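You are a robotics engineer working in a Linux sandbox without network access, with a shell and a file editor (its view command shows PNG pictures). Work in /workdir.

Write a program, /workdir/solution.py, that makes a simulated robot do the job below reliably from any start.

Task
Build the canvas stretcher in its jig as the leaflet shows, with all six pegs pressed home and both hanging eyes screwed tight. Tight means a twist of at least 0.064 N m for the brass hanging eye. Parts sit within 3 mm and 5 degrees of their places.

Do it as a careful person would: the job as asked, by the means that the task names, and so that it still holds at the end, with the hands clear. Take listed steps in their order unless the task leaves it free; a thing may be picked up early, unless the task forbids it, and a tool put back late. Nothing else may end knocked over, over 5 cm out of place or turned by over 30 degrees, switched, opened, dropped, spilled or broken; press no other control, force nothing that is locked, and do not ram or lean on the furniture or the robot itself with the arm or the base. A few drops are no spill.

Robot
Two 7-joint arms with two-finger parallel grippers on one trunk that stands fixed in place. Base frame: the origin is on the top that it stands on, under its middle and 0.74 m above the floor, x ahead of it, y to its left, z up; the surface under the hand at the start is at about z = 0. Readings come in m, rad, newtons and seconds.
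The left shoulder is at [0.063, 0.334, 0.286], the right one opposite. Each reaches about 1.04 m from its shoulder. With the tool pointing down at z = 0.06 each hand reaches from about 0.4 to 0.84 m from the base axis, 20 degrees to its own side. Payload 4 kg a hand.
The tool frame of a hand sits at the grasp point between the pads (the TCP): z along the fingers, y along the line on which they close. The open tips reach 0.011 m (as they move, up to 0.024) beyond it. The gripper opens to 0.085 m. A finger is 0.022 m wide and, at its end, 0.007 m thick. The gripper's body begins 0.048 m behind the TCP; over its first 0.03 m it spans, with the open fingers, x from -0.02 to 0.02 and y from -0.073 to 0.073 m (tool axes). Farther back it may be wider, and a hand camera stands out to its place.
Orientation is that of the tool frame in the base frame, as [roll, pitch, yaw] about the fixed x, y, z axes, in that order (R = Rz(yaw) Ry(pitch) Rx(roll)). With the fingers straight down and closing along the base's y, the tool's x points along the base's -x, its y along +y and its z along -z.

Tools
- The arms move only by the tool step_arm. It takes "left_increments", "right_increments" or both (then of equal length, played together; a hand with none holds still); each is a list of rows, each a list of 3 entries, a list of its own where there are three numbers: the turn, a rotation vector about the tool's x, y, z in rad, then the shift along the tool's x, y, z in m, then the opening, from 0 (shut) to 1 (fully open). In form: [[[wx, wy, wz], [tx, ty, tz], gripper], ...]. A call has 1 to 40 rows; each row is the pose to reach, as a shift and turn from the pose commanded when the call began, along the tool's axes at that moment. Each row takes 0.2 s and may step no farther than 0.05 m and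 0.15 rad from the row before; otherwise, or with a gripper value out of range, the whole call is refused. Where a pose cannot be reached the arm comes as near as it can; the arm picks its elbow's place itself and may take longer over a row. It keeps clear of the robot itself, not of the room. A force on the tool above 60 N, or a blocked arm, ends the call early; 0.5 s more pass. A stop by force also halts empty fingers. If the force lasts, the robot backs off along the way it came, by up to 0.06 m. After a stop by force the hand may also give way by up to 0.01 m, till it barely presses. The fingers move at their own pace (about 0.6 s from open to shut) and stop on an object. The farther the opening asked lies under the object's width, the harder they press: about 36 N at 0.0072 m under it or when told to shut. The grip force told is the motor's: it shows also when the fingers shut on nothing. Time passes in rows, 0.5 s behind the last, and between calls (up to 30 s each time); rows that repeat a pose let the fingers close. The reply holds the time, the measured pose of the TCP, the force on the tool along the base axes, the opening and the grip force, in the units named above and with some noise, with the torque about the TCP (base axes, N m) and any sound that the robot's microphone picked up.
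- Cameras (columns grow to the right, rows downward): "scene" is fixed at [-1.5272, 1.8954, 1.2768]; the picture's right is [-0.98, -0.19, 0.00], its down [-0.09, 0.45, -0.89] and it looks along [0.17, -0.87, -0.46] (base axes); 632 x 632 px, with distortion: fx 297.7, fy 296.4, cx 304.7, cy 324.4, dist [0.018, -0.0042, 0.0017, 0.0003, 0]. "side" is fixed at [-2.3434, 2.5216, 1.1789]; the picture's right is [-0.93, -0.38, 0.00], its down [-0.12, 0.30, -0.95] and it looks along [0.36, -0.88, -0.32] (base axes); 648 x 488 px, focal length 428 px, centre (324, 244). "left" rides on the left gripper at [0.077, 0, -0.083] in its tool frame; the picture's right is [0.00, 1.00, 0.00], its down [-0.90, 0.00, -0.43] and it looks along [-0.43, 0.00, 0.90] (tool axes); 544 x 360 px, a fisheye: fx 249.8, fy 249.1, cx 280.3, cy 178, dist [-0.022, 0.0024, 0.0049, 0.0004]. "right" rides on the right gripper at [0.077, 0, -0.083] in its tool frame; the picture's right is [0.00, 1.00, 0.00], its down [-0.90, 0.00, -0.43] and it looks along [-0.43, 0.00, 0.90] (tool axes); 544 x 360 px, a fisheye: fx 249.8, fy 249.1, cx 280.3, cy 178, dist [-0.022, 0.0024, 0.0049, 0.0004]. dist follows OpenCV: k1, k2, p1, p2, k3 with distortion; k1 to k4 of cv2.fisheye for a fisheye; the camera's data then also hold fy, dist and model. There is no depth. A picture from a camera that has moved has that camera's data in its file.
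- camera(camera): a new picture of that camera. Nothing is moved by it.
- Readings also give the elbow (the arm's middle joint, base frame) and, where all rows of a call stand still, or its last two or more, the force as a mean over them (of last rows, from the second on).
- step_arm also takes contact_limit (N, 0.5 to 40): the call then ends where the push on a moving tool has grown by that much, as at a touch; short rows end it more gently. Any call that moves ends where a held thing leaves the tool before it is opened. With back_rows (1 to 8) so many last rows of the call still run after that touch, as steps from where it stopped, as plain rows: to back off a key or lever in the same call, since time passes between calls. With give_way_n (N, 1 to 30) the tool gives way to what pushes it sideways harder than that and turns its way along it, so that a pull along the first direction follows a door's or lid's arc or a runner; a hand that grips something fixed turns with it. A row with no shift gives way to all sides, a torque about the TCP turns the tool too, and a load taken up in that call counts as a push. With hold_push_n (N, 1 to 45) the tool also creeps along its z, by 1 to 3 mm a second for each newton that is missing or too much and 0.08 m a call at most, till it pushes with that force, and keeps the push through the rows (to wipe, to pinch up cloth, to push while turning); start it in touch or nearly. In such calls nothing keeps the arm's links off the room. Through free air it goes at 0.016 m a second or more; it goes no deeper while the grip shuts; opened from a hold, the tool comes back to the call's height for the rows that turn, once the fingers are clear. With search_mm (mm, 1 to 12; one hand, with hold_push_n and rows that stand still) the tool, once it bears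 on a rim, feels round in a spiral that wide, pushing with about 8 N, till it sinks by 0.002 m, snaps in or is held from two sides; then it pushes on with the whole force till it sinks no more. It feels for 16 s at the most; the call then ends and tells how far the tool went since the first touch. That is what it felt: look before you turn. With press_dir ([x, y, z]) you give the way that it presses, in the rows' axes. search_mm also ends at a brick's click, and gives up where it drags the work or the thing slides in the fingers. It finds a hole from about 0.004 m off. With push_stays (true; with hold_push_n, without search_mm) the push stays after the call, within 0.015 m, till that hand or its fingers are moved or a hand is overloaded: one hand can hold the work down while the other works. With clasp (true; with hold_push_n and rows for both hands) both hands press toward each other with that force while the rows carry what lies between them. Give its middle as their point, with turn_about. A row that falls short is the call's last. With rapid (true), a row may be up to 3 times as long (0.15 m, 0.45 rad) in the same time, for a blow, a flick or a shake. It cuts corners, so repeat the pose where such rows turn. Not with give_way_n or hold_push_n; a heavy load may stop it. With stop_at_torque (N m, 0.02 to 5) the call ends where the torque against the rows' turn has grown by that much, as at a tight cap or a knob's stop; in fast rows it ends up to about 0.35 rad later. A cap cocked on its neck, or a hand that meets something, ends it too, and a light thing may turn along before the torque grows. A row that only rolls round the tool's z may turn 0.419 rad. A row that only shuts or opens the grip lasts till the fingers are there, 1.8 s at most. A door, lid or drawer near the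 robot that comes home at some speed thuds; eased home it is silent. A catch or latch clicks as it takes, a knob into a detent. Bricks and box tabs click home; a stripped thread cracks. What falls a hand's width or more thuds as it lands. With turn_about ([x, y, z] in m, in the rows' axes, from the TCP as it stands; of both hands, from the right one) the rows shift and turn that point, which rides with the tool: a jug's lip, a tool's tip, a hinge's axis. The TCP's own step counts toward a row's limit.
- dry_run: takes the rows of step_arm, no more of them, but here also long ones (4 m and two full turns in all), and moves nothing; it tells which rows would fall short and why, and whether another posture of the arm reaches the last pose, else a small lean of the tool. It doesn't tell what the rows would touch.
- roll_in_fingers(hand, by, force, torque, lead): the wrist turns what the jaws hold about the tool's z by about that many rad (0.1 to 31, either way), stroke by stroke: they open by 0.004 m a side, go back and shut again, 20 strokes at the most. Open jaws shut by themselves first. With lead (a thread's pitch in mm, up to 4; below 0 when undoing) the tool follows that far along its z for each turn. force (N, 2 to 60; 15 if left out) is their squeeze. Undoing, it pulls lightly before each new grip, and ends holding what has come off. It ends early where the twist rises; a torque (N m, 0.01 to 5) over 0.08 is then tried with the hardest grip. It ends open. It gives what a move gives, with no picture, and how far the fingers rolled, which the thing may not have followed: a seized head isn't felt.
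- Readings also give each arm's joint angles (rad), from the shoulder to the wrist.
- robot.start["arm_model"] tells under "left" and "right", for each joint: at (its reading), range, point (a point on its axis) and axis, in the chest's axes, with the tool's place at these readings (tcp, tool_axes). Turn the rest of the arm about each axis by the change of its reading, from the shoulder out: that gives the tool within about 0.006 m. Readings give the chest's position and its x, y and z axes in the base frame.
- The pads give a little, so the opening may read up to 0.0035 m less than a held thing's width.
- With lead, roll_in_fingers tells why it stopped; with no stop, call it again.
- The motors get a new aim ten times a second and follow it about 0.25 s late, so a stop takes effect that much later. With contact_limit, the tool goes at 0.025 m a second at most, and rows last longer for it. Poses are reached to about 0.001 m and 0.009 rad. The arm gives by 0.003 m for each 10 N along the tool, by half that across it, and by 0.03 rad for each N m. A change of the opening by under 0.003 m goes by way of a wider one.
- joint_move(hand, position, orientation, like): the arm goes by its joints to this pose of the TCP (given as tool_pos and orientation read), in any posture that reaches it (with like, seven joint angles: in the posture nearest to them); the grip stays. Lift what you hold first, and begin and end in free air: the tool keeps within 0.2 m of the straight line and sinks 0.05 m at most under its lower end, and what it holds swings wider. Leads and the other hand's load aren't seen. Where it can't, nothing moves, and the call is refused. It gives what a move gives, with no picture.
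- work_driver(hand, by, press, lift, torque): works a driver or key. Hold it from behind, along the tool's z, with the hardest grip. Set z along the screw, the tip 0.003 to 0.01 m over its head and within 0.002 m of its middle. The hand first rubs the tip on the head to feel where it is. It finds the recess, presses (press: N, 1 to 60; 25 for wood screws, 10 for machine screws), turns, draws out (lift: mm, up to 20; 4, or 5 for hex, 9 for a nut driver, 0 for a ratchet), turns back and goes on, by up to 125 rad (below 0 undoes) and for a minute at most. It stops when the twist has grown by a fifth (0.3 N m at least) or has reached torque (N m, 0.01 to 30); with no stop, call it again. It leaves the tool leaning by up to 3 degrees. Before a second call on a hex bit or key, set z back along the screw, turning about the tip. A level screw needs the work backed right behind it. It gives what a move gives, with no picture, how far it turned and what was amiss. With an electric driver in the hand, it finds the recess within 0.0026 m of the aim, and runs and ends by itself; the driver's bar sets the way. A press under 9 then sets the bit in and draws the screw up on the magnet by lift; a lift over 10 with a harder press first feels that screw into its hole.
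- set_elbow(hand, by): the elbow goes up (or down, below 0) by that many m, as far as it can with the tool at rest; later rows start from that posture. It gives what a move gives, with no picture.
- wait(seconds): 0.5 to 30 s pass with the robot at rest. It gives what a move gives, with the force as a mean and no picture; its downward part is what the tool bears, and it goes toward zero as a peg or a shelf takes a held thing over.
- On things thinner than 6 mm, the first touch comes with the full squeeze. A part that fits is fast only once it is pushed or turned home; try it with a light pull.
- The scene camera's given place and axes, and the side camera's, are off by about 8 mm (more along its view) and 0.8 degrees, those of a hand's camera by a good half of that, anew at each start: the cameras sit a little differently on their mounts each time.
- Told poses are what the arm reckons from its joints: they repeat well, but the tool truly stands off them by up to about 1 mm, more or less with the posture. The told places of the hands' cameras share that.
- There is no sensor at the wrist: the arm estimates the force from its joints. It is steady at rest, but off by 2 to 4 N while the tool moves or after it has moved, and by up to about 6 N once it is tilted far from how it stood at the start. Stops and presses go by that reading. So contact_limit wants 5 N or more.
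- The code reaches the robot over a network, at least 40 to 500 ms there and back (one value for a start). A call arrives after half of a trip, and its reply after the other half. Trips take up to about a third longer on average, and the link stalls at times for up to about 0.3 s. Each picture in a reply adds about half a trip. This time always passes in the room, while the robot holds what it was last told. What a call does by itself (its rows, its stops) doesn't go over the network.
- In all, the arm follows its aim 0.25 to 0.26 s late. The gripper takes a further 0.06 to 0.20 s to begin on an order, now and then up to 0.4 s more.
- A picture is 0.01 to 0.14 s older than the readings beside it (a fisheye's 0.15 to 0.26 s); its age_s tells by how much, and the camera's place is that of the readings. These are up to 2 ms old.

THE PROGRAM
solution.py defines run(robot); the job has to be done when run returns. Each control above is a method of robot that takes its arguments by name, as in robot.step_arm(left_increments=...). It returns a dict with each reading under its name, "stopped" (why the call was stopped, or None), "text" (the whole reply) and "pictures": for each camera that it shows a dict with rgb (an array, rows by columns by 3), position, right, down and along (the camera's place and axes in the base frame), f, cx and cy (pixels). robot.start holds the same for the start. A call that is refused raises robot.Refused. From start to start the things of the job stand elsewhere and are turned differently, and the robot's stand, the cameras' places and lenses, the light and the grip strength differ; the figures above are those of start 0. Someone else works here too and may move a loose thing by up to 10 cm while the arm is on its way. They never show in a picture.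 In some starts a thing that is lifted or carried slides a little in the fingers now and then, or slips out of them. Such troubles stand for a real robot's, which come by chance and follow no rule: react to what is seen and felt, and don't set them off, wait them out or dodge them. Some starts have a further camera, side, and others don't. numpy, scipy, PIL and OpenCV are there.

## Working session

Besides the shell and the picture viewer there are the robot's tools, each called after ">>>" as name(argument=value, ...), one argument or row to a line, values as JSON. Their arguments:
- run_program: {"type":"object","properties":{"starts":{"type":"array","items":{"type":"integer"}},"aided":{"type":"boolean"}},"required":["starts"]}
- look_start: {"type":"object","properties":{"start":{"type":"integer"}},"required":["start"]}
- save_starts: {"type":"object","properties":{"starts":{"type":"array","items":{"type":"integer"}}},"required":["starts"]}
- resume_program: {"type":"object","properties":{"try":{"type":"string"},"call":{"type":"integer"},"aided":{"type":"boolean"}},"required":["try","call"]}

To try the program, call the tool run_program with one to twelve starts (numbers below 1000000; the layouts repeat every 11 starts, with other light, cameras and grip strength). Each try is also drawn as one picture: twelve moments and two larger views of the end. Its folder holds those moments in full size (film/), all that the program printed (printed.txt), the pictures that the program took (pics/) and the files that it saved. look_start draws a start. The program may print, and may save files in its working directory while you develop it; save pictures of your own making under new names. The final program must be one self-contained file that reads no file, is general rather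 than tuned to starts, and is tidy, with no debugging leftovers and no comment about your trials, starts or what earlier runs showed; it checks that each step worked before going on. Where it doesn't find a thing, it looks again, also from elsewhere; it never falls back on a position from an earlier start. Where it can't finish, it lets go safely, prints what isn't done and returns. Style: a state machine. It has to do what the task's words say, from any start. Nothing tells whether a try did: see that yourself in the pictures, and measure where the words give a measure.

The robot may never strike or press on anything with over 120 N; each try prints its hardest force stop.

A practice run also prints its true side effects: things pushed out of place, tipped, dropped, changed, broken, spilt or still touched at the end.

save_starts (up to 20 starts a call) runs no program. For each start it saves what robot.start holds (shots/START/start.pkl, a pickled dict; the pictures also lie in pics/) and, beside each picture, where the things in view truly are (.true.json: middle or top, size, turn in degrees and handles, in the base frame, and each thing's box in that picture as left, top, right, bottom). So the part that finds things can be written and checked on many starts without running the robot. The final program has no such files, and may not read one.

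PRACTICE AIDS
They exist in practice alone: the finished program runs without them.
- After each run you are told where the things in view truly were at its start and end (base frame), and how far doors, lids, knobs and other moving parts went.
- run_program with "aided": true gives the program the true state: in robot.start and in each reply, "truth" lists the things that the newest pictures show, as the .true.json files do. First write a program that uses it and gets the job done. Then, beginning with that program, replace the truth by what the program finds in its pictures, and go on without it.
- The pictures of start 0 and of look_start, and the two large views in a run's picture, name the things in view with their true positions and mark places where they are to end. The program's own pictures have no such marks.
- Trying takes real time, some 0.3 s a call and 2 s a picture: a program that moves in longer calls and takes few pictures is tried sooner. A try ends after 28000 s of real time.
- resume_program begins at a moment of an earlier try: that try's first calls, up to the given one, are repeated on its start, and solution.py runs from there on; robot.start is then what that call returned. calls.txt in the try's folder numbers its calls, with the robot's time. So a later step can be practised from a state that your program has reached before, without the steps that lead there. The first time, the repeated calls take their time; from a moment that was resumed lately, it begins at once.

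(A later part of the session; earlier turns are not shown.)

>>> run_program(
  starts=[53,54,55,56,57,58,59,60,61,62,63],
  aided=false,
)

```text
start 53: the program ran to its end; ended at 1408 s after 691 calls; force stops 0; side effects: none; picture: runs/026_start53/film.png
truly, at the start (base frame, m): long stretcher bar middle [0.313, 0.403, 0.013], turned 46.0 degrees; long stretcher bar middle [0.353, 0.25, 0.015], turned 4.0 degrees; narrow cross brace middle [0.293, 0.182, 0.015], turned -174.0 degrees; short stretcher bar middle [0.353, -0.288, 0.015], turned 0.0 degrees; short stretcher bar middle [0.353, -0.35, 0.015], turned 0.0 degrees; wooden peg middle [0.215, -0.369, 0.014], turned 47.0 degrees; wooden peg middle [0.242, -0.547, 0.014], turned 20.0 degrees; wooden peg middle [0.567, -0.354, 0.014], turned 30.0 degrees; wooden peg middle [0.302, -0.575, 0.014], turned -116.0 degrees; wooden peg middle [0.181, -0.439, 0.014], turned 40.0 degrees; wooden peg middle [0.643, -0.376, 0.014], turned -4.0 degrees; brass hanging eye middle [0.202, -0.316, 0.004], turned -104.0 degrees; brass hanging eye middle [0.31, -0.518, 0.005], turned 77.0 degrees; peg board middle [0.353, -0.385, 0.013], turned -90.0 degrees; stretcher jig middle [0.353, -0.06, 0.013], turned -90.0 degrees; stretcher leaflet middle [0.649, -0.038, 0.133], turned -91.0 degrees
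truly, at the end (base frame, m): long stretcher bar middle [0.451, -0.062, 0.026], turned -90.0 degrees; long stretcher bar middle [0.254, -0.06, 0.026], turned -90.0 degrees; narrow cross brace middle [0.352, -0.061, 0.026], turned 0.0 degrees; short stretcher bar middle [0.352, -0.197, 0.026], turned -1.0 degrees; short stretcher bar middle [0.353, 0.076, 0.026], turned 180.0 degrees; wooden peg middle [0.253, -0.196, 0.033], turned 48.0 degrees; wooden peg middle [0.45, -0.198, 0.033], turned -62.0 degrees; wooden peg middle [0.451, -0.062, 0.033], turned 48.0 degrees; wooden peg middle [0.451, 0.075, 0.033], turned -95.0 degrees; brass hanging eye middle [0.352, -0.197, 0.041], turned -100.0 degrees; peg board middle [0.353, -0.385, 0.013], turned -90.0 degrees; basket middle [0.283, -0.86, 0.03], turned -90.0 degrees; inkpot middle [0.133, -0.86, 0.028], turned -70.0 degrees; bar board middle [0.353, 0.25, 0.003], turned -86.0 degrees
truly, parts that move: white picture box inner wall turns from 90 (shut) to 0 (open) degrees: 0 at the start, 0 to 0 on the way, 0 at the end; white picture box front wall turns from 90 (shut) to 0 (open) degrees: -0 at the start, -0 to -0 on the way, -0 at the end
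done 13/13 t=1408 127:stopped (right hand): the held thing left the tool

start 54: the program ran to its end; ended at 2185 s after 1148 calls; force stops 0; side effects: none; picture: runs/026_start54/film.png
truly, at the start (base frame, m): long stretcher bar middle [0.347, 0.41, 0.014], turned -22.0 degrees; long stretcher bar middle [0.375, 0.289, 0.015], turned 1.0 degrees; narrow cross brace middle [0.471, 0.245, 0.015], turned -2.0 degrees; short stretcher bar middle [0.319, -0.278, 0.015], turned 2.0 degrees; short stretcher bar middle [0.321, -0.34, 0.015], turned 2.0 degrees; wooden peg middle [0.076, -0.24, 0.014], turned 25.0 degrees; wooden peg middle [0.43, -0.391, 0.023], turned -41.0 degrees; wooden peg middle [0.284, -0.519, 0.008], turned 169.0 degrees; wooden peg middle [0.536, -0.406, 0.014], turned 33.0 degrees; wooden peg middle [0.391, -0.557, 0.014], turned 32.0 degrees; wooden peg middle [0.147, -0.288, 0.014], turned 126.0 degrees; brass hanging eye middle [0.176, -0.46, 0.004], turned -95.0 degrees; brass hanging eye middle [0.205, -0.556, 0.004], turned 142.0 degrees; stretcher jig middle [0.303, -0.06, 0.013], turned -90.0 degrees; stretcher leaflet middle [0.602, -0.05, 0.133], turned -90.0 degrees; peg board middle [0.322, -0.375, 0.013], turned -88.0 degrees
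truly, at the end (base frame, m): long stretcher bar middle [0.401, -0.06, 0.026], turned -90.0 degrees; long stretcher bar middle [0.204, -0.061, 0.026], turned -90.0 degrees; narrow cross brace middle [0.303, -0.061, 0.026], turned 0.0 degrees; short stretcher bar middle [0.303, 0.076, 0.026], turned 180.0 degrees; short stretcher bar middle [0.303, -0.197, 0.026], turned 0.0 degrees; wooden peg middle [0.048, -0.261, 0.014], turned -134.0 degrees; wooden peg middle [0.204, -0.197, 0.033], turned 125.0 degrees; wooden peg middle [0.204, -0.061, 0.033], turned 156.0 degrees; wooden peg middle [0.204, 0.076, 0.033], turned 52.0 degrees; wooden peg middle [0.401, -0.06, 0.033], turned -85.0 degrees; wooden peg middle [0.401, 0.076, 0.033], turned -152.0 degrees; brass hanging eye middle [0.116, -0.411, 0.004], turned -98.0 degrees; brass hanging eye middle [0.205, -0.556, 0.004], turned 142.0 degrees; peg board middle [0.322, -0.375, 0.013], turned -88.0 degrees; basket middle [0.233, -0.86, 0.03], turned -90.0 degrees; inkpot middle [0.083, -0.86, 0.028], turned -70.0 degrees
truly, parts that move: white picture box inner wall turns from 90 (shut) to 0 (open) degrees: 0 at the start, 0 to 0 on the way, 0 at the end; white picture box front wall turns from 90 (shut) to 0 (open) degrees: -0 at the start, -0 to -0 on the way, -0 at the end
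done 10/13 t=2184 179:the peg is not where it was seen; 362:the peg does not stand in its hole; 533:the peg does not stand in its hole; 597:the right arm cannot get there; 650:the peg does not stand in its hole; 792:no hand gets at the peg; 805:no hand gets at the peg; 852:no hand gets there; 867:no hand gets at the peg; 879:no hand gets at the peg; 926:no hand gets there; 943:no hand gets at the peg; 956:no hand g

start 55: the program ran to its end; ended at 1678 s after 900 calls; force stops 0; side effects: none; picture: runs/026_start55/film.png
truly, at the start (base frame, m): long stretcher bar middle [0.3, 0.3, 0.015], turned 1.0 degrees; long stretcher bar middle [0.496, 0.398, 0.009], turned 171.0 degrees; narrow cross brace middle [0.303, 0.172, 0.015], turned 1.0 degrees; short stretcher bar middle [0.303, -0.288, 0.015], turned 0.0 degrees; short stretcher bar middle [0.303, -0.35, 0.015], turned 0.0 degrees; wooden peg middle [0.09, -0.511, 0.014], turned 125.0 degrees; wooden peg middle [0.3, -0.52, 0.014], turned -136.0 degrees; wooden peg middle [0.539, -0.311, 0.014], turned 165.0 degrees; wooden peg middle [0.439, -0.48, 0.014], turned -91.0 degrees; wooden peg middle [0.478, -0.482, 0.008], turned 97.0 degrees; wooden peg middle [0.48, -0.545, 0.014], turned -2.0 degrees; brass hanging eye middle [0.477, -0.406, 0.004], turned 168.0 degrees; brass hanging eye middle [0.157, -0.25, 0.004], turned -17.0 degrees; stretcher jig middle [0.303, -0.06, 0.013], turned -90.0 degrees; stretcher leaflet middle [0.593, -0.06, 0.133], turned -90.0 degrees; peg board middle [0.303, -0.385, 0.013], turned -90.0 degrees
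truly, at the end (base frame, m): long stretcher bar middle [0.205, -0.06, 0.026], turned 90.0 degrees; long stretcher bar middle [0.402, -0.06, 0.026], turned 90.0 degrees; narrow cross brace middle [0.303, -0.06, 0.026], turned 0.0 degrees; short stretcher bar middle [0.303, 0.076, 0.026], turned 180.0 degrees; short stretcher bar middle [0.304, -0.197, 0.026], turned 0.0 degrees; wooden peg middle [0.205, -0.196, 0.033], turned -153.0 degrees; wooden peg middle [0.205, -0.06, 0.033], turned -32.0 degrees; wooden peg middle [0.204, 0.077, 0.033], turned -114.0 degrees; wooden peg middle [0.402, -0.06, 0.033], turned 122.0 degrees; wooden peg middle [0.401, 0.076, 0.033], turned -17.0 degrees; brass hanging eye middle [0.303, 0.076, 0.041], turned -161.0 degrees; brass hanging eye middle [0.304, -0.197, 0.041], turned 120.0 degrees; peg board middle [0.303, -0.385, 0.013], turned -90.0 degrees; basket middle [0.233, -0.86, 0.03], turned -90.0 degrees; inkpot middle [0.083, -0.86, 0.028], turned -70.0 degrees; bar board middle [0.302, 0.236, 0.003], turned -89.0 degrees
truly, parts that move: white picture box inner wall turns from 90 (shut) to 0 (open) degrees: 0 at the start, 0 to 0 on the way, 0 at the end; white picture box right side turns from 90 (shut) to 0 (open) degrees: 0 at the start, 0 to 0 on the way, 0 at the end; white picture box lid turns from 90 (shut) to 0 (open) degrees: 0 at the start, 0 to 0 on the way, 0 at the end
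done 13/13 t=1677 221:the peg is no longer where it was; 356:stopped (right hand): the held thing left the tool; 578:the right arm cannot get there; 582:the peg has slipped out of the fingers

start 56: the program ran to its end; ended at 1442 s after 674 calls; force stops 0; side effects: none; picture: runs/026_start56/film.png
truly, at the start (base frame, m): long stretcher bar middle [0.32, 0.349, 0.015], turned 25.0 degrees; long stretcher bar middle [0.339, 0.252, 0.015], turned 6.0 degrees; narrow cross brace middle [0.221, 0.17, 0.015], turned -172.0 degrees; short stretcher bar middle [0.353, -0.288, 0.015], turned 0.0 degrees; short stretcher bar middle [0.353, -0.35, 0.015], turned 0.0 degrees; wooden peg middle [0.459, -0.609, 0.014], turned -57.0 degrees; wooden peg middle [0.374, -0.395, 0.024], turned 110.0 degrees; wooden peg middle [0.362, -0.571, 0.014], turned -78.0 degrees; wooden peg middle [0.17, -0.558, 0.014], turned -53.0 degrees; wooden peg middle [0.183, -0.392, 0.014], turned 118.0 degrees; wooden peg middle [0.49, -0.453, 0.014], turned -103.0 degrees; brass hanging eye middle [0.483, -0.513, 0.008], turned 117.0 degrees; brass hanging eye middle [0.489, -0.282, 0.006], turned 119.0 degrees; peg board middle [0.353, -0.385, 0.013], turned -90.0 degrees; stretcher jig middle [0.353, -0.06, 0.013], turned -90.0 degrees; stretcher leaflet middle [0.648, -0.033, 0.133], turned -91.0 degrees
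truly, at the end (base frame, m): long stretcher bar middle [0.452, -0.06, 0.026], turned -90.0 degrees; long stretcher bar middle [0.255, -0.059, 0.026], turned -90.0 degrees; narrow cross brace middle [0.353, -0.06, 0.026], turned 180.0 degrees; short stretcher bar middle [0.353, 0.077, 0.026], turned 180.0 degrees; short stretcher bar middle [0.353, -0.196, 0.026], turned 0.0 degrees; wooden peg middle [0.452, -0.06, 0.033], turned -95.0 degrees; wooden peg middle [0.451, -0.197, 0.033], turned 130.0 degrees; wooden peg middle [0.452, 0.076, 0.033], turned -47.0 degrees; wooden peg middle [0.255, -0.059, 0.033], turned -80.0 degrees; wooden peg middle [0.255, -0.196, 0.033], turned 37.0 degrees; brass hanging eye middle [0.353, -0.196, 0.041], turned 140.0 degrees; brass hanging eye middle [0.353, 0.077, 0.041], turned -163.0 degrees; peg board middle [0.353, -0.385, 0.013], turned -90.0 degrees; basket middle [0.283, -0.86, 0.03], turned -90.0 degrees; inkpot middle [0.133, -0.86, 0.028], turned -70.0 degrees; bar board middle [0.339, 0.252, 0.003], turned -84.0 degrees
done 13/13 t=1441 193:the fingers missed the peg; 471:the eye does not meet the frame where it should

start 57: the program ran to its end; ended at 1657 s after 768 calls; force stops 0; side effects: none; picture: runs/026_start57/film.png
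truly, at the start (base frame, m): long stretcher bar middle [0.4, 0.398, 0.009], turned 1.0 degrees; long stretcher bar middle [0.348, 0.234, 0.015], turned 2.0 degrees; narrow cross brace middle [0.386, 0.192, 0.015], turned -179.0 degrees; short stretcher bar middle [0.353, -0.288, 0.015], turned 0.0 degrees; short stretcher bar middle [0.353, -0.35, 0.015], turned 0.0 degrees; wooden peg middle [0.377, -0.528, 0.007], turned 160.0 degrees; wooden peg middle [0.477, -0.394, 0.02], turned -73.0 degrees; wooden peg middle [0.179, -0.215, 0.014], turned -106.0 degrees; wooden peg middle [0.15, -0.317, 0.014], turned -95.0 degrees; wooden peg middle [0.414, -0.577, 0.014], turned 127.0 degrees; wooden peg middle [0.521, -0.47, 0.014], turned -74.0 degrees; brass hanging eye middle [0.308, -0.475, 0.028], turned 102.0 degrees; brass hanging eye middle [0.482, -0.251, 0.005], turned 110.0 degrees; stretcher jig middle [0.353, -0.06, 0.013], turned -90.0 degrees; stretcher leaflet middle [0.648, -0.069, 0.133], turned -91.0 degrees; peg board middle [0.353, -0.385, 0.013], turned -90.0 degrees
truly, at the end (base frame, m): long stretcher bar middle [0.254, -0.06, 0.026], turned -90.0 degrees; long stretcher bar middle [0.451, -0.061, 0.026], turned -90.0 degrees; narrow cross brace middle [0.353, -0.06, 0.026], turned 180.0 degrees; short stretcher bar middle [0.352, 0.076, 0.026], turned 180.0 degrees; short stretcher bar middle [0.353, -0.196, 0.026], turned 0.0 degrees; wooden peg middle [0.451, -0.197, 0.033], turned 167.0 degrees; wooden peg middle [0.254, 0.077, 0.033], turned 7.0 degrees; wooden peg middle [0.254, -0.196, 0.033], turned -144.0 degrees; wooden peg middle [0.451, -0.061, 0.033], turned -16.0 degrees; wooden peg middle [0.451, 0.076, 0.033], turned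 150.0 degrees; wooden peg middle [0.254, -0.06, 0.033], turned 86.0 degrees; brass hanging eye middle [0.353, -0.196, 0.041], turned 179.0 degrees; brass hanging eye middle [0.352, 0.076, 0.041], turned 23.0 degrees; peg board middle [0.353, -0.385, 0.013], turned -90.0 degrees; basket middle [0.283, -0.86, 0.03], turned -90.0 degrees; inkpot middle [0.133, -0.86, 0.028], turned -70.0 degrees
done 13/13 t=1656 53:something is in the way at the long bar; 156:the short bar did not come up; 648:the eye is not where it was seen; 656:the eye is not where it was seen

start 58: the program ran to its end; ended at 1422 s after 783 calls; force stops 0; side effects: none; picture: runs/026_start58/film.png
truly, at the start (base frame, m): long stretcher bar middle [0.4, 0.423, 0.012], turned -17.0 degrees; long stretcher bar middle [0.428, 0.274, 0.015], turned 2.0 degrees; narrow cross brace middle [0.43, 0.21, 0.015], turned 2.0 degrees; short stretcher bar middle [0.353, -0.288, 0.015], turned 0.0 degrees; short stretcher bar middle [0.33, -0.353, 0.015], turned -173.0 degrees; wooden peg middle [0.624, -0.383, 0.014], turned -143.0 degrees; wooden peg middle [0.568, -0.436, 0.014], turned 114.0 degrees; wooden peg middle [0.335, -0.597, 0.014], turned -145.0 degrees; wooden peg middle [0.466, -0.456, 0.02], turned -63.0 degrees; wooden peg middle [0.518, -0.153, 0.014], turned 75.0 degrees; wooden peg middle [0.467, -0.36, 0.02], turned 7.0 degrees; brass hanging eye middle [0.216, -0.478, 0.005], turned -167.0 degrees; brass hanging eye middle [0.489, -0.496, 0.006], turned -95.0 degrees; stretcher jig middle [0.353, -0.06, 0.013], turned -90.0 degrees; peg board middle [0.353, -0.385, 0.013], turned -90.0 degrees; stretcher leaflet middle [0.643, -0.06, 0.133], turned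 -90.0 degrees
truly, at the end (base frame, m): long stretcher bar middle [0.451, -0.06, 0.026], turned -90.0 degrees; long stretcher bar middle [0.254, -0.06, 0.026], turned -90.0 degrees; narrow cross brace middle [0.353, -0.06, 0.026], turned 0.0 degrees; short stretcher bar middle [0.353, -0.197, 0.026], turned 0.0 degrees; short stretcher bar middle [0.353, 0.076, 0.026], turned 0.0 degrees; wooden peg middle [0.452, -0.197, 0.033], turned -145.0 degrees; wooden peg middle [0.254, -0.06, 0.033], turned 140.0 degrees; wooden peg middle [0.451, -0.06, 0.033], turned -50.0 degrees; wooden peg middle [0.451, 0.076, 0.033], turned -80.0 degrees; wooden peg middle [0.254, -0.196, 0.033], turned 153.0 degrees; wooden peg middle [0.254, 0.077, 0.033], turned 10.0 degrees; brass hanging eye middle [0.353, 0.076, 0.041], turned -160.0 degrees; peg board middle [0.353, -0.38, 0.013], turned -91.0 degrees; basket middle [0.283, -0.86, 0.03], turned -90.0 degrees; inkpot middle [0.133, -0.86, 0.028], turned -70.0 degrees; bar board middle [0.428, 0.274, 0.003], turned -88.0 degrees
truly, parts that move: white picture box inner wall turns from 90 (shut) to 0 (open) degrees: 0 at the start, 0 to 0 on the way, 0 at the end; white picture box front wall turns from 90 (shut) to 0 (open) degrees: -0 at the start, -0 to -0 on the way, -0 at the end; white picture box right side turns from 90 (shut) to 0 (open) degrees: 0 at the start, 0 to 0 on the way, 0 at the end; white picture box left side turns from 90 (shut) to 0 (open) degrees: 0 at the start, 0 to 0 on the way, 0 at the end
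done 13/13 t=1421 196:stopped (right hand): the held thing left the tool; 619:the fingers missed the eye; 636:the fingers missed the eye; 685:no hand gets there

start 59: the program ran to its end; ended at 1168 s after 603 calls; force stops 0; side effects: none; picture: runs/026_start59/film.png
truly, at the start (base frame, m): long stretcher bar middle [0.43, 0.322, 0.015], turned 175.0 degrees; long stretcher bar middle [0.36, 0.237, 0.015], turned 0.0 degrees; narrow cross brace middle [0.36, 0.173, 0.015], turned 0.0 degrees; short stretcher bar middle [0.353, -0.288, 0.015], turned 0.0 degrees; short stretcher bar middle [0.353, -0.35, 0.015], turned 0.0 degrees; wooden peg middle [0.616, -0.341, 0.014], turned -134.0 degrees; wooden peg middle [0.373, -0.565, 0.014], turned -95.0 degrees; wooden peg middle [0.165, -0.318, 0.014], turned 144.0 degrees; wooden peg middle [0.253, -0.518, 0.014], turned -116.0 degrees; wooden peg middle [0.418, -0.565, 0.014], turned 9.0 degrees; wooden peg middle [0.325, -0.389, 0.02], turned -25.0 degrees; brass hanging eye middle [0.519, -0.472, 0.004], turned -91.0 degrees; brass hanging eye middle [0.453, -0.518, 0.006], turned -75.0 degrees; peg board middle [0.353, -0.385, 0.013], turned -90.0 degrees; stretcher jig middle [0.353, -0.06, 0.013], turned -90.0 degrees; basket middle [0.283, -0.86, 0.03], turned -90.0 degrees
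truly, at the end (base frame, m): long stretcher bar middle [0.451, -0.06, 0.026], turned 90.0 degrees; long stretcher bar middle [0.254, -0.06, 0.026], turned -90.0 degrees; narrow cross brace middle [0.353, -0.06, 0.026], turned 0.0 degrees; short stretcher bar middle [0.352, 0.076, 0.026], turned 180.0 degrees; short stretcher bar middle [0.352, -0.196, 0.026], turned 0.0 degrees; wooden peg middle [0.451, -0.197, 0.033], turned -174.0 degrees; wooden peg middle [0.451, -0.06, 0.033], turned 108.0 degrees; peg board middle [0.352, -0.385, 0.013], turned -90.0 degrees; basket middle [0.283, -0.86, 0.03], turned -90.0 degrees; inkpot middle [0.133, -0.86, 0.028], turned -70.0 degrees; bar board middle [0.36, 0.237, 0.003], turned -90.0 degrees
truly, parts that move: white picture box right side turns from 90 (shut) to 0 (open) degrees: 0 at the start, 0 to 0 on the way, 0 at the end; white picture box front wall turns from 90 (shut) to 0 (open) degrees: -0 at the start, -0 to -0 on the way, -0 at the end; white picture box inner wall turns from 90 (shut) to 0 (open) degrees: 0 at the start, 0 to 0 on the way, 0 at the end
done 13/13 t=1167

start 60: the program ran to its end; ended at 1265 s after 652 calls; force stops 0; side effects: none; picture: runs/026_start60/film.png
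truly, at the start (base frame, m): long stretcher bar middle [0.36, 0.42, 0.014], turned -32.0 degrees; long stretcher bar middle [0.362, 0.301, 0.015], turned -6.0 degrees; narrow cross brace middle [0.225, 0.216, 0.015], turned -8.0 degrees; short stretcher bar middle [0.303, -0.288, 0.015], turned 0.0 degrees; short stretcher bar middle [0.303, -0.35, 0.015], turned 0.0 degrees; wooden peg middle [0.204, -0.519, 0.014], turned -60.0 degrees; wooden peg middle [0.254, -0.507, 0.023], turned -75.0 degrees; wooden peg middle [0.456, -0.488, 0.008], turned -82.0 degrees; wooden peg middle [0.44, -0.423, 0.014], turned 80.0 degrees; wooden peg middle [0.4, -0.594, 0.014], turned 100.0 degrees; wooden peg middle [0.195, -0.392, 0.02], turned -60.0 degrees; brass hanging eye middle [0.174, -0.262, 0.008], turned -93.0 degrees; brass hanging eye middle [0.421, -0.311, 0.01], turned -77.0 degrees; stretcher leaflet middle [0.595, -0.104, 0.133], turned -90.0 degrees; peg board middle [0.303, -0.385, 0.013], turned -90.0 degrees; stretcher jig middle [0.303, -0.06, 0.013], turned -90.0 degrees
truly, at the end (base frame, m): long stretcher bar middle [0.402, -0.061, 0.026], turned -90.0 degrees; long stretcher bar middle [0.205, -0.059, 0.026], turned -90.0 degrees; narrow cross brace middle [0.303, -0.06, 0.026], turned 0.0 degrees; short stretcher bar middle [0.304, -0.196, 0.026], turned 0.0 degrees; short stretcher bar middle [0.303, 0.076, 0.026], turned 180.0 degrees; wooden peg middle [0.205, -0.059, 0.033], turned 20.0 degrees; wooden peg middle [0.205, 0.077, 0.033], turned -143.0 degrees; wooden peg middle [0.402, -0.197, 0.033], turned 92.0 degrees; wooden peg middle [0.205, -0.196, 0.033], turned 171.0 degrees; wooden peg middle [0.402, 0.076, 0.033], turned 0.0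 degrees; brass hanging eye middle [0.303, 0.076, 0.041], turned 19.0 degrees; brass hanging eye middle [0.304, -0.196, 0.041], turned 60.0 degrees; peg board middle [0.303, -0.386, 0.013], turned -90.0 degrees; basket middle [0.233, -0.86, 0.03], turned -90.0 degrees; bar board middle [0.362, 0.301, 0.003], turned -96.0 degrees; inkpot middle [0.083, -0.86, 0.028], turned -70.0 degrees
truly, parts that move: white picture box inner wall turns from 90 (shut) to 0 (open) degrees: 0 at the start, 0 to 0 on the way, 0 at the end
done 13/13 t=1264 47:the long bar is no longer where it was

start 61: the program ran to its end; ended at 1860 s after 939 calls; force stops 0; side effects: none; picture: runs/026_start61/film.png
truly, at the start (base frame, m): long stretcher bar middle [0.328, 0.403, 0.012], turned -23.0 degrees; long stretcher bar middle [0.315, 0.242, 0.015], turned -3.0 degrees; narrow cross brace middle [0.312, 0.178, 0.015], turned -3.0 degrees; short stretcher bar middle [0.353, -0.288, 0.015], turned 0.0 degrees; short stretcher bar middle [0.353, -0.35, 0.015], turned 0.0 degrees; wooden peg middle [0.521, -0.343, 0.014], turned -137.0 degrees; wooden peg middle [0.433, -0.546, 0.014], turned 92.0 degrees; wooden peg middle [0.174, -0.211, 0.014], turned -35.0 degrees; wooden peg middle [0.274, -0.536, 0.014], turned -38.0 degrees; wooden peg middle [0.516, -0.301, 0.014], turned 132.0 degrees; wooden peg middle [0.328, -0.537, 0.008], turned -177.0 degrees; brass hanging eye middle [0.221, -0.507, 0.009], turned -12.0 degrees; brass hanging eye middle [0.517, -0.142, 0.004], turned 159.0 degrees; stretcher jig middle [0.353, -0.06, 0.013], turned -90.0 degrees; basket middle [0.283, -0.86, 0.03], turned -90.0 degrees; inkpot middle [0.133, -0.86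, 0.028], turned -70.0 degrees
truly, at the end (base frame, m): long stretcher bar middle [0.451, -0.06, 0.026], turned -90.0 degrees; long stretcher bar middle [0.254, -0.06, 0.026], turned -90.0 degrees; narrow cross brace middle [0.353, -0.06, 0.026], turned 0.0 degrees; short stretcher bar middle [0.353, -0.197, 0.026], turned 0.0 degrees; short stretcher bar middle [0.353, 0.076, 0.026], turned 180.0 degrees; wooden peg middle [0.255, 0.077, 0.033], turned -56.0 degrees; wooden peg middle [0.452, 0.077, 0.033], turned 92.0 degrees; wooden peg middle [0.451, -0.06, 0.033], turned -18.0 degrees; wooden peg middle [0.254, -0.06, 0.033], turned 95.0 degrees; wooden peg middle [0.254, -0.196, 0.033], turned 32.0 degrees; brass hanging eye middle [0.221, -0.507, 0.009], turned -12.0 degrees; brass hanging eye middle [0.517, -0.142, 0.004], turned 159.0 degrees; peg board middle [0.353, -0.385, 0.013], turned -90.0 degrees; basket middle [0.283, -0.86, 0.03], turned -90.0 degrees; inkpot middle [0.133, -0.86, 0.028], turned -70.0 degrees; bar board middle [0.315, 0.242, 0.003], turned -93.0 degrees
truly, parts that move: white picture box right front ear turns from 90 (shut) to 0 (open) degrees: 0 at the start, 0 to 0 on the way, 0 at the end; white picture box front wall turns from 90 (shut) to 0 (open) degrees: -0 at the start, -0 to -0 on the way, -0 at the end; white picture box inner wall turns from 90 (shut) to 0 (open) degrees: 0 at the start, 0 to 0 on the way, 0 at the end; white picture box wall top turns from 90 (shut) to 0 (open) degrees: 0 at the start, 0 to 0 on the way, 0 at the end
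done 10/13 t=1859 49:something is in the way at the long bar; 509:stopped (right hand): the held thing left the tool; 561:no hand gets at the peg; 570:no hand gets at the peg; 615:no hand gets there; 625:no hand gets at the peg; 634:no hand gets at the peg; 684:the peg is not where it was seen; 685:no peg is to be seen; 731:no hand gets there; 741:no hand gets at the peg; 750:no hand gets at the peg; 797:no hand ge

start 62: the program ran to its end; ended at 2342 s after 1250 calls; force stops 0; side effects: none; picture: runs/026_start62/film.png
truly, at the start (base frame, m): long stretcher bar middle [0.367, 0.319, 0.015], turned -7.0 degrees; long stretcher bar middle [0.359, 0.256, 0.015], turned -7.0 degrees; narrow cross brace middle [0.351, 0.192, 0.015], turned -7.0 degrees; short stretcher bar middle [0.353, -0.288, 0.015], turned 0.0 degrees; short stretcher bar middle [0.34, -0.345, 0.015], turned 0.0 degrees; wooden peg middle [0.15, -0.324, 0.014], turned -129.0 degrees; wooden peg middle [0.351, -0.55, 0.014], turned -3.0 degrees; wooden peg middle [0.164, -0.224, 0.014], turned 175.0 degrees; wooden peg middle [0.151, -0.414, 0.008], turned -74.0 degrees; wooden peg middle [0.649, -0.332, 0.014], turned -170.0 degrees; wooden peg middle [0.4, -0.586, 0.014], turned 91.0 degrees; brass hanging eye middle [0.457, -0.392, 0.01], turned 79.0 degrees; brass hanging eye middle [0.236, -0.542, 0.004], turned -135.0 degrees; stretcher jig middle [0.353, -0.06, 0.013], turned -90.0 degrees; peg board middle [0.353, -0.385, 0.013], turned -90.0 degrees; stretcher leaflet middle [0.643, -0.06, 0.133], turned -90.0 degrees
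truly, at the end (base frame, m): long stretcher bar middle [0.254, -0.06, 0.026], turned -90.0 degrees; long stretcher bar middle [0.451, -0.06, 0.026], turned -90.0 degrees; narrow cross brace middle [0.353, -0.06, 0.026], turned 0.0 degrees; short stretcher bar middle [0.352, 0.077, 0.026], turned 180.0 degrees; short stretcher bar middle [0.353, -0.196, 0.026], turned 0.0 degrees; wooden peg middle [0.254, -0.196, 0.033], turned -166.0 degrees; wooden peg middle [0.451, 0.076, 0.033], turned 37.0 degrees; wooden peg middle [0.254, -0.06, 0.033], turned -146.0 degrees; wooden peg middle [0.451, -0.197, 0.033], turned 27.0 degrees; wooden peg middle [0.451, -0.06, 0.033], turned 166.0 degrees; wooden peg middle [0.254, 0.077, 0.033], turned -107.0 degrees; brass hanging eye middle [0.537, 0.324, 0.005], turned -174.0 degrees; brass hanging eye middle [0.352, 0.077, 0.041], turned 20.0 degrees; peg board middle [0.353, -0.385, 0.013], turned -90.0 degrees; basket middle [0.283, -0.86, 0.03], turned -90.0 degrees; inkpot middle [0.133, -0.86, 0.028], turned -70.0 degrees
truly, parts that move: white picture box inner wall turns from 90 (shut) to 0 (open) degrees: 0 at the start, 0 to 0 on the way, 0 at the end; white picture box front wall turns from 90 (shut) to 0 (open) degrees: -0 at the start, -0 to -0 on the way, -0 at the end; white picture box right side turns from 90 (shut) to 0 (open) degrees: 0 at the start, 0 to 0 on the way, 0 at the end; white picture box left side turns from 90 (shut) to 0 (open) degrees: 0 at the start, 0 to 0 on the way, 0 at the end; white picture box left front ear turns from 90 (shut) to 0 (open) degrees: 0 at the start, 0 to 0 on the way, 0 at the end
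done 12/13 t=2342 424:the eye does not meet the frame where it should; 547:the eye is not where it was seen; 548:no eye is to be seen; 605:something is in the way at the eye; 648:no eye is to be seen; 724:something is in the way at the eye; 766:no eye is to be seen; 854:no eye is to be seen; 895:no eye is to be seen; 942:the eye is not where it was seen; 944:the left arm cannot get there; 945:no eye is to be seen;

start 63: the program ran to its end; ended at 1406 s after 734 calls; force stops 0; side effects: none; picture: runs/026_start63/film.png
truly, at the start (base frame, m): long stretcher bar middle [0.361, 0.314, 0.015], turned 9.0 degrees; long stretcher bar middle [0.309, 0.234, 0.015], turned -3.0 degrees; narrow cross brace middle [0.306, 0.17, 0.015], turned -3.0 degrees; short stretcher bar middle [0.303, -0.288, 0.015], turned 0.0 degrees; short stretcher bar middle [0.303, -0.35, 0.015], turned 0.0 degrees; wooden peg middle [0.458, -0.311, 0.014], turned -60.0 degrees; wooden peg middle [0.297, -0.39, 0.02], turned 173.0 degrees; wooden peg middle [0.359, -0.548, 0.014], turned 25.0 degrees; wooden peg middle [0.541, -0.439, 0.014], turned -114.0 degrees; wooden peg middle [0.166, -0.409, 0.01], turned -99.0 degrees; wooden peg middle [0.493, -0.381, 0.014], turned 82.0 degrees; brass hanging eye middle [0.123, -0.465, 0.004], turned 163.0 degrees; brass hanging eye middle [0.136, -0.336, 0.004], turned -175.0 degrees; stretcher jig middle [0.303, -0.06, 0.013], turned -90.0 degrees; peg board middle [0.303, -0.385, 0.013], turned -90.0 degrees; stretcher leaflet middle [0.598, -0.108, 0.133], turned -89.0 degrees
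truly, at the end (base frame, m): long stretcher bar middle [0.402, -0.061, 0.026], turned -90.0 degrees; long stretcher bar middle [0.205, -0.06, 0.026], turned -90.0 degrees; narrow cross brace middle [0.303, -0.06, 0.026], turned 180.0 degrees; short stretcher bar middle [0.303, 0.076, 0.026], turned 0.0 degrees; short stretcher bar middle [0.304, -0.197, 0.026], turned 0.0 degrees; wooden peg middle [0.205, -0.06, 0.033], turned 40.0 degrees; wooden peg middle [0.402, -0.061, 0.033], turned 130.0 degrees; wooden peg middle [0.204, 0.077, 0.033], turned -135.0 degrees; wooden peg middle [0.205, -0.196, 0.033], turned 49.0 degrees; brass hanging eye middle [0.304, -0.197, 0.041], turned 1.0 degrees; brass hanging eye middle [0.303, 0.076, 0.041], turned -180.0 degrees; peg board middle [0.303, -0.385, 0.013], turned -90.0 degrees; basket middle [0.233, -0.86, 0.03], turned -90.0 degrees; inkpot middle [0.083, -0.86, 0.028], turned -70.0 degrees; bar board middle [0.309, 0.234, 0.003], turned -93.0 degrees
truly, parts that move: white picture box inner wall turns from 90 (shut) to 0 (open) degrees: 0 at the start, 0 to 0 on the way, 0 at the end; white picture box front wall turns from 90 (shut) to 0 (open) degrees: -0 at the start, -0 to -0 on the way, -0 at the end
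done 13/13 t=1405 104:the right arm cannot get there; 117:something is in the way at the short bar
```

```bash
cd /workdir; dev/tds runs/026_* 2>/dev/null; for s in 53 54 55 56 57 58 59 60 61 62 63; do dev/tds 026_start$s; done | cut -c1-330; dev/story 026_start54 170 860 "peg q0.[6-9]" | cut -c1-110
```

```text
runs/026_start53 runs/026_start54 runs/026_start55 runs/026_start56 runs/026_start57 runs/026_start58 runs/026_start59 runs/026_start60 runs/026_start61 runs/026_start62 runs/026_start63 026_start53  SV B0:1, B1:3,3,4,3,-0, B2: !! SV B2:-0, B3:-0, B4:-1, I5:-0,-7, I6:-0,-6,-6, I7:-0,-8, I8:-0,-7, I9:-0,-6,-8, SD I10:-2,-0,-0,-0,-0,0,-1,-0,-9, R I11:-3,-8, SD R I12:-1,-8,
026_start54  SV B0:0, B1:5,0, B2:1, B3:1, B4:-1, !! SV I5:-1,-8, SD I6:-1,-7, I7:-2,-1,-5,-5,-6, !! SV I8:-0,-7, I7:-1,-5,-7, I9:-1,-0,-1,-4,-2,-5,-4,-6, !! SV I9: !! SD I9:-1,-1,-4,-3,-5,-3,-5, !! SV I9:-1,-0,-1,0,-1,-0,-1,-6, !! !! SV !! !! !! SV !! !! !! SV !! SV !! SV !! !! SV !! !!
026_start55  SV B0:0, B1:6,6,2, B2:0, B3:0, B4:0, I5:-1,-8, !! SV I6:-1,-8, I7:-1,-9, I8: !! SV I9:3,-10, I8:0,-0,-1,-0,-0,-0,-0,-1,-8, I10:-0,-1,-1,-3,-1,-1,-1,-3, !! SD !! SV SD I10:0,-0,-1,-0,-0,-1,0,-1,-7, R I11:0,-8, SD R I12:-1,-8,
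026_start56  SV B0:6,1, B1:0, B2:1, B3:0, B4:7,9,-0, !! I5:-2,-6,-7, I6:-0,-7, I7:-1,-8, I8:-0,-6, I9:-1,-8, I10:-1,-1,-6,-8, SD R I11:-8, !! SD SV R I11:-1,-0,-6, R I12:-3,-8,
026_start57  SV !! SV B0:1, B1:1, !! SV B2:8,8,8,8,8,2,2, B3:6,6,1, B4:-0, I5:-2,-8, I6:-0,-7, I7:-2,-6, I8:-0,-7, I9:-1,-8, I10:0,-6, SD R I11:-4,-8, !! !! SV I12:-2,-8,
026_start58  SV B0:7,2, B1:6,1, B2:7,4,1, B3:0, B4:0, I5: !! SV SD I5:-2,-7, I6:-0,-0,-1,-0,-0,-0,0,-0,-8, I7:-1,-7, I8:-0,-8, I9:-0,-6, I10:-1,-8, R I11:-1,-8, !! !! SV !! SD R I12:-2,-8,
026_start59  SV B0:6,1, B1:5,5,1, B2:0, B3:-0, B4:8,9,0, I5:-0,-8, SD I6:0,-0,-7, I7:-1,-8, I8:-0,-8, I9:-0,-8, I10:-2,-9, SD R I11:-2,-8, R I12:-3,-8,
026_start60  SV !! SV B0:1, B1:6,1, B2:6,0, B3:1, B4:0, I5:0,-1,-9, I6:-0,-7, SD I7:-0,-6, I9:1,-1,-8, I8:-2,-7, I10:-1,-6, SD R I11:-3,-8, R I12:-2,-8,
026_start61  SV !! SV B0:6,0, B1:6,5,6,6,5,6,5,6,1, B2:0, B3:5,7,4,1, B4:-0, I5:-0,-7, I6:-1,-6, I7:0,-8, I8:0,-8, I9:-0,-1,-9, SD I10: !! SV !! !! SV !! !! !! SV !! !! SV !! !! !! SV !! !! !! SV !! !! !! SV !! !!
026_start62  SV B0:5,0, B1:0, B2:0, B3:0, B4:-0, I5:0,-2,-8, I6:0,-7, I7:-0,-7, I8:-0,-7, I9:-0,-6,-7, I10:-1,-8, R I11:-8, !! SD SV R I11:-1,-8, !! !! SV !! SV !! SV SD !! SV !! SV SV !! SV !! SV !! !! !! SV !! !! SV !! !! SV SV !! SV !! SV !!
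026_start63  SV B0:-0, B1:0, B2: !! SD !! SV B2:8,7,-0, B3:0, B4:-0, I5:-0,-8, I6:0,-6, I7:-0,-8, I8:-0,-9, I9:1,-1,-8, SD I10:-1,-1,-1,-2,-0,-0,-1,-0,-6, SD R I11:-3,-8, SD R I12:-4,-8,
172: !! TROUBLE the peg is not where it was seen
180: == survey t 311.7 call 180 right seat None
180: seen peg q0.95 [ 493.7 -388. 7. ] yaw-85.2 tilt75.0
180: seen peg q0.93 [ 536.1 -406.3 14.2] yaw-0.1 tilt1.8
180: seen peg q0.91 [ 283.7 -519.3 8.6] yaw-11.8 tilt98.8
180: seen peg q0.88 [ 390.5 -557.1 15.7] yaw-1.4 tilt4.1
180: seen peg q0.85 [ 145.1 -286.2 16.2] yaw45.5 tilt22.8
180: filled [0, 1, 2, 3, 4] done [2, 3, 1, 0, 4]
223: examined peg q0.93 [ 536. -405.5 14.3] yaw1.9 tilt2.6
230: grasp cost 1.5 lean 0 gap 30 width 16 pad 0.0,7.0 seat 5
253: == press t 463.6 call 253 right seat 5
261: examined peg q0.90 [ 391.3 -555.7 31.1] yaw-0.1 tilt177.4
268: grasp cost 6.4 lean 60 gap 30 width 16 pad -5.9,3.6 seat None
280: == set_down t 506.1 call 280 right seat None
285: examined peg q0.91 [ 145.3 -288.5 14.4] yaw-1.6 tilt11.7
292: grasp cost 2.7 lean 40 gap 30 width 16 pad -3.0,7.0 seat 6
314: == press t 568.8 call 314 right seat 6
322: examined peg q0.96 [ 431.4 -589.3 8. ] yaw49.8 tilt89.8
329: grasp cost 6.0 lean 30 gap 30 width 16 pad 1.8,3.9 seat 7
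358: == press t 637.8 call 358 right seat 7
358: !! TROUBLE the peg does not stand in its hole
363: == survey t 644.9 call 363 right seat 7
363: seen peg q0.94 [ 494.3 -387.1 6.9] yaw-88.1 tilt73.2
363: seen peg q0.92 [ 284.1 -518.6 13.2] yaw-9.8 tilt101.9
363: seen peg q0.91 [198.5 -43. 42.2] yaw-87.6 tilt74.6
363: filled [0, 1, 2, 3, 4, 5, 6] done [2, 3, 5, 1, 0, 6, 4]
405: examined peg q0.91 [197.6 -43.5 41.8] yaw-89.8 tilt75.5
412: grasp cost 5.0 lean 0 gap 30 width 16 pad -1.5,7.0 seat 8
433: == press t 783.1 call 433 right seat 8
442: examined peg q0.95 [ 283. -518.4 7.9] yaw-10.8 tilt90.2
448: grasp cost 5.6 lean 50 gap 30 width 16 pad 4.5,4.5 seat 7
469: == press t 845.0 call 469 right seat 7
478: examined peg q0.92 [ 493.5 -387.5 7. ] yaw-88.8 tilt77.5
484: grasp cost 4.3 lean 10 gap 30 width 16 pad 0.0,7.0 seat 9
526: == press t 927.8 call 526 right seat 9
526: !! TROUBLE the peg does not stand in its hole
534: == survey t 941.5 call 534 left seat 9
534: seen peg q0.78 [ 89.7 -226. 9.6] yaw148.1 tilt88.2
534: filled [0, 1, 2, 3, 4, 5, 6, 8, 7] done [2, 8, 3, 5, 1, 0, 6, 7, 4]
576: examined peg q0.86 [ 88.3 -226.1 6.1] yaw147.1 tilt92.8
583: grasp cost 6.0 lean 40 gap 30 width 16 pad 3.1,3.9 seat 9
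594: !! TROUBLE the right arm cannot get there
598: == set_down t 1070.6 call 598 right seat 9
603: examined peg q0.92 [ 527.2 -354. 8.3] yaw-90.0 tilt91.6
609: grasp cost 5.8 lean 20 gap 30 width 16 pad 0.8,4.8 seat 9
643: == press t 1152.9 call 643 right seat 9
643: !! TROUBLE the peg does not stand in its hole
651: == survey t 1166.8 call 651 left seat 9
651: seen peg q0.87 [ 196.4 -191.5 42.7] yaw-136.1 tilt86.9
651: seen peg q0.81 [ 47.3 -260.4 14.3] yaw3.5 tilt177.8
651: filled [0, 1, 2, 3, 4, 5, 6, 8, 7] done [2, 8, 3, 5, 1, 0, 6, 7, 4]
694: examined peg q0.88 [ 196.1 -191.6 43. ] yaw-136.1 tilt90.5
700: grasp cost 6.2 lean 30 gap 30 width 16 pad 1.8,3.8 seat 9
767: == press t 1366.9 call 767 right seat 9
778: examined peg q0.84 [ 48. -260.9 14.5] yaw3.4 tilt177.2
790: !! TROUBLE no hand gets at the peg
793: examined peg q0.81 [ 47.7 -261.1 14.5] yaw-0.8 tilt177.9
804: !! TROUBLE no hand gets at the peg
806: == survey t 1457.1 call 806 left seat None
806: seen peg q0.81 [ 48.3 -259.8 15.6] yaw-2.0 tilt177.8
806: filled [0, 1, 2, 3, 4, 5, 6, 8, 7, 9] done [2, 8, 9, 3, 5, 1, 0, 6, 7, 4]
849: == drag t 1537.7 call 849 right seat None
849: !! TROUBLE no hand gets there
853: examined peg q0.85 [ 47.7 -261.3 14.5] yaw-0.2 tilt177.6
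```

```bash
cd /workdir; cat dev/show; awk '/^== /{c=$6} c>=329 && c<=358' runs/026_start54/out.txt | grep -v ">> stopped in row" | sed 's/  */ /g' | cut -c1-165
```

```text
#!/bin/bash
# show RUN [from_line_regex] : compact log
sed -e 's/ M \[[^]]*\]//' -e "s/{'contact_limit': 6}/CL/" runs/$1/out.txt | cut -c1-200
== plan t 591.1 call 329 right seat None
 grasp cost 6.0 lean 30 gap 30 width 16 pad 1.8,3.9 seat 7
== pick t 591.1 call 329 right seat 7
 #330 step_arm r t 593.8 [0.437, -0.6023, 0.1015] F [0.0, 2.1, 0.9] M [-0.02, -0.05, 0.07] gap 0.0299 0.1
 #331 joint_move r t 598.6 [0.4435, -0.6003, 0.0759] F [1.4, 1.6, -0.1] M [-0.22, 0.23, 0.19] gap 0.0299 0.0
 #333 camera r pic 58
 seen_again
 fit peg q0.90 [ 429.3 -587.9 8.1] yaw49.6 tilt89.8 moved [-2.1 1.4 0.1]
 #334 step_arm r t 601.1 [0.4415, -0.5981, 0.0557] F [1.2, 1.0, 3.5] M [-0.2, -0.14, 0.0] gap 0.0299 0.1
 #335 step_arm r {'contact_limit': 6} t 604.5 [0.4415, -0.5982, 0.031] F [-0.1, 2.0, 2.1] M [-0.26, -0.25, 0.05] gap 0.0299 0.1
 touch_down ends -0.3 above, off [-0.3 0.4]
 #336 step_arm r t 605.6 [0.4417, -0.5983, 0.0314] F [0.0, 1.2, 1.9] M [-0.17, -0.09, -0.09] gap 0.0299 0.1
 #337 step_arm r {'contact_limit': 6} t 606.8 [0.4419, -0.5986, 0.0254] F [-0.1, 2.2, 3.9] M [-0.19, -0.37, 0.09] gap 0.0299 0.1
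 touch_down ends -0.9 above, off [ 0.1 -0. ]
 #338 step_arm r t 608.1 [0.4422, -0.5985, 0.0262] F [0.6, 1.8, 3.4] M [-0.07, -0.28, 0.07] gap 0.0158 23.4
 #339 step_arm r t 609.3 [0.4418, -0.5987, 0.0756] F [-0.2, 1.3, 0.8] M [0.05, -0.18, -0.12] gap 0.0158 23.7
== insert t 609.3 call 339 right seat 7
 #340 joint_move r t 613.1 [0.3408, -0.3653, 0.089] F [-0.3, -0.1, 2.9] M [0.0, -0.28, -0.02] gap 0.0158 23.4
 #341 joint_move r t 616.0 [0.2648, -0.1906, 0.0934] F [1.4, 0.6, 2.3] M [-0.05, -0.11, 0.13] gap 0.0158 23.9
 #342 joint_move r t 618.1 [0.2144, -0.0742, 0.0885] F [-0.5, 0.8, 1.0] M [0.06, -0.31, -0.18] gap 0.0158 24.1
 regard
 #344 camera r pic 59
 fit peg q0.94 [203.7 -58.8 71.5] yaw-160.2 tilt6.0 moved [-0.8 0.4 0.2]
 fit peg q0.90 [204.4 -59.8 71.9] yaw-160.2 tilt3.9 moved [-1.6 1.7 0.1]
 fit peg q0.84 [202.4 -56.8 72. ] yaw-159.4 tilt21.2 moved [-0.6 0.1 0.2]
 fit peg q0.93 [203.6 -58.6 71.5] yaw-160.1 tilt7.4 moved [-0.2 0.1 0. ]
 follow
 fit jig q0.68 [302.7 -59.7 8.5] yaw-0.2 tilt0.0 moved [-0.2 -0.5 -0. ]
 hole_in
 fit brace q0.89 [302.9 -60.8 26. ] yaw-0.0 tilt0.0 moved [ 0.2 -1.1 -0. ]
 #345 step_arm r t 620.5 [0.2255, -0.0745, 0.0759] F [-1.9, 2.8, 3.0] M [-0.26, -0.44, 0.0] gap 0.0158 23.1
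 #346 step_arm r {'contact_limit': 6} t 622.6 [0.2256, -0.0743, 0.0667] F [-1.2, 0.8, 3.3] M [0.07, -0.29, -0.34] gap 0.0158 23.6
 touch_down ends -1.5 above, off [-0.3 0.3]
 #347 step_arm r t 623.5 [0.2258, -0.0749, 0.0701] F [0.8, -0.5, 1.7] M [0.09, -0.17, -0.11] gap 0.0158 23.4
 #348 step_arm r t 624.5 [0.2141, -0.0745, 0.0698] F [-1.9, 0.6, 1.4] M [-0.1, -0.38, -0.28] gap 0.0158 23.5
 #349 step_arm r t 625.6 [0.2131, -0.0742, 0.0695] F [-0.2, 0.5, 1.5] M [-0.02, -0.14, -0.2] gap 0.0158 24.0
 #350 step_arm r t 626.6 [0.2137, -0.0741, 0.0696] F [-1.0, 1.5, 0.2] M [-0.01, -0.09, -0.13] gap 0.0158 23.6
 #351 step_arm r {'contact_limit': 6} t 628.2 [0.2138, -0.074, 0.0657] F [0.0, 2.0, 1.5] M [-0.03, -0.04, -0.03] gap 0.0158 24.0
 touch_down ends -1.0 above, off [0.2 0.1]
 #352 step_arm r {'contact_limit': 15} t 629.9 [0.2121, -0.0728, 0.0618] F [-1.1, 5.6, 12.2] M [0.15, -0.08, -0.04] gap 0.0155 23.4
 touch_down ends -4.9 above, off [-1.5 1.3]
 #353 step_arm r t 630.7 [0.214, -0.0742, 0.0653] F [1.2, 0.4, 1.2] M [-0.07, 0.02, 0.09] gap 0.0155 23.2
 #354 step_arm r t 631.8 [0.2128, -0.0729, 0.0693] F [-0.1, 0.4, 0.9] M [-0.06, -0.04, -0.1] gap 0.0155 23.9
 #355 step_arm r {'contact_limit': 6} t 633.8 [0.2127, -0.0728, 0.0618] F [-0.6, 1.0, 3.6] M [-0.18, -0.17, -0.14] gap 0.0155 24.0
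 touch_down ends -4.9 above, off [-0. -0.]
 #356 step_arm r {'contact_limit': 15} t 635.1 [0.2121, -0.0723, 0.0606] F [-0.1, 3.1, 10.8] M [0.1, -0.27, -0.04] gap 0.0155 23.5
 touch_down ends -6.1 above, off [-0.6 0.5]
 #357 step_arm r t 636.6 [0.212, -0.0719, 0.0604] F [-1.3, 0.3, 1.3] M [0.07, -0.32, -0.12] gap 0.0277 0.0
 #358 step_arm r t 637.8 [0.2125, -0.073, 0.1074] F [-1.0, -0.1, 1.5] M [-0.04, -0.37, -0.11] gap 0.0277 0.1
== press t 637.8 call 358 right seat 7
 #359 step_arm r t 639.1 [0.2125, -0.073, 0.1073] F [0.0, 0.6, 1.7] M [0.08, -0.13, 0.04] gap 0.0 19.7
 #360 joint_move r t 642.5 [0.2045, -0.0592, 0.1115] F [1.3, -0.6, 1.9] M [0.19, 0.18, -0.15] gap 0.0 19.4
 #362 camera r pic 60
 part_in
 fit peg q-0.06 [203.9 -59.4 37.3] yaw-3.2 tilt0.8 moved [-0.4 -0. 2. ]
press: the peg does not stand in its hole
!! TROUBLE the peg does not stand in its hole
```

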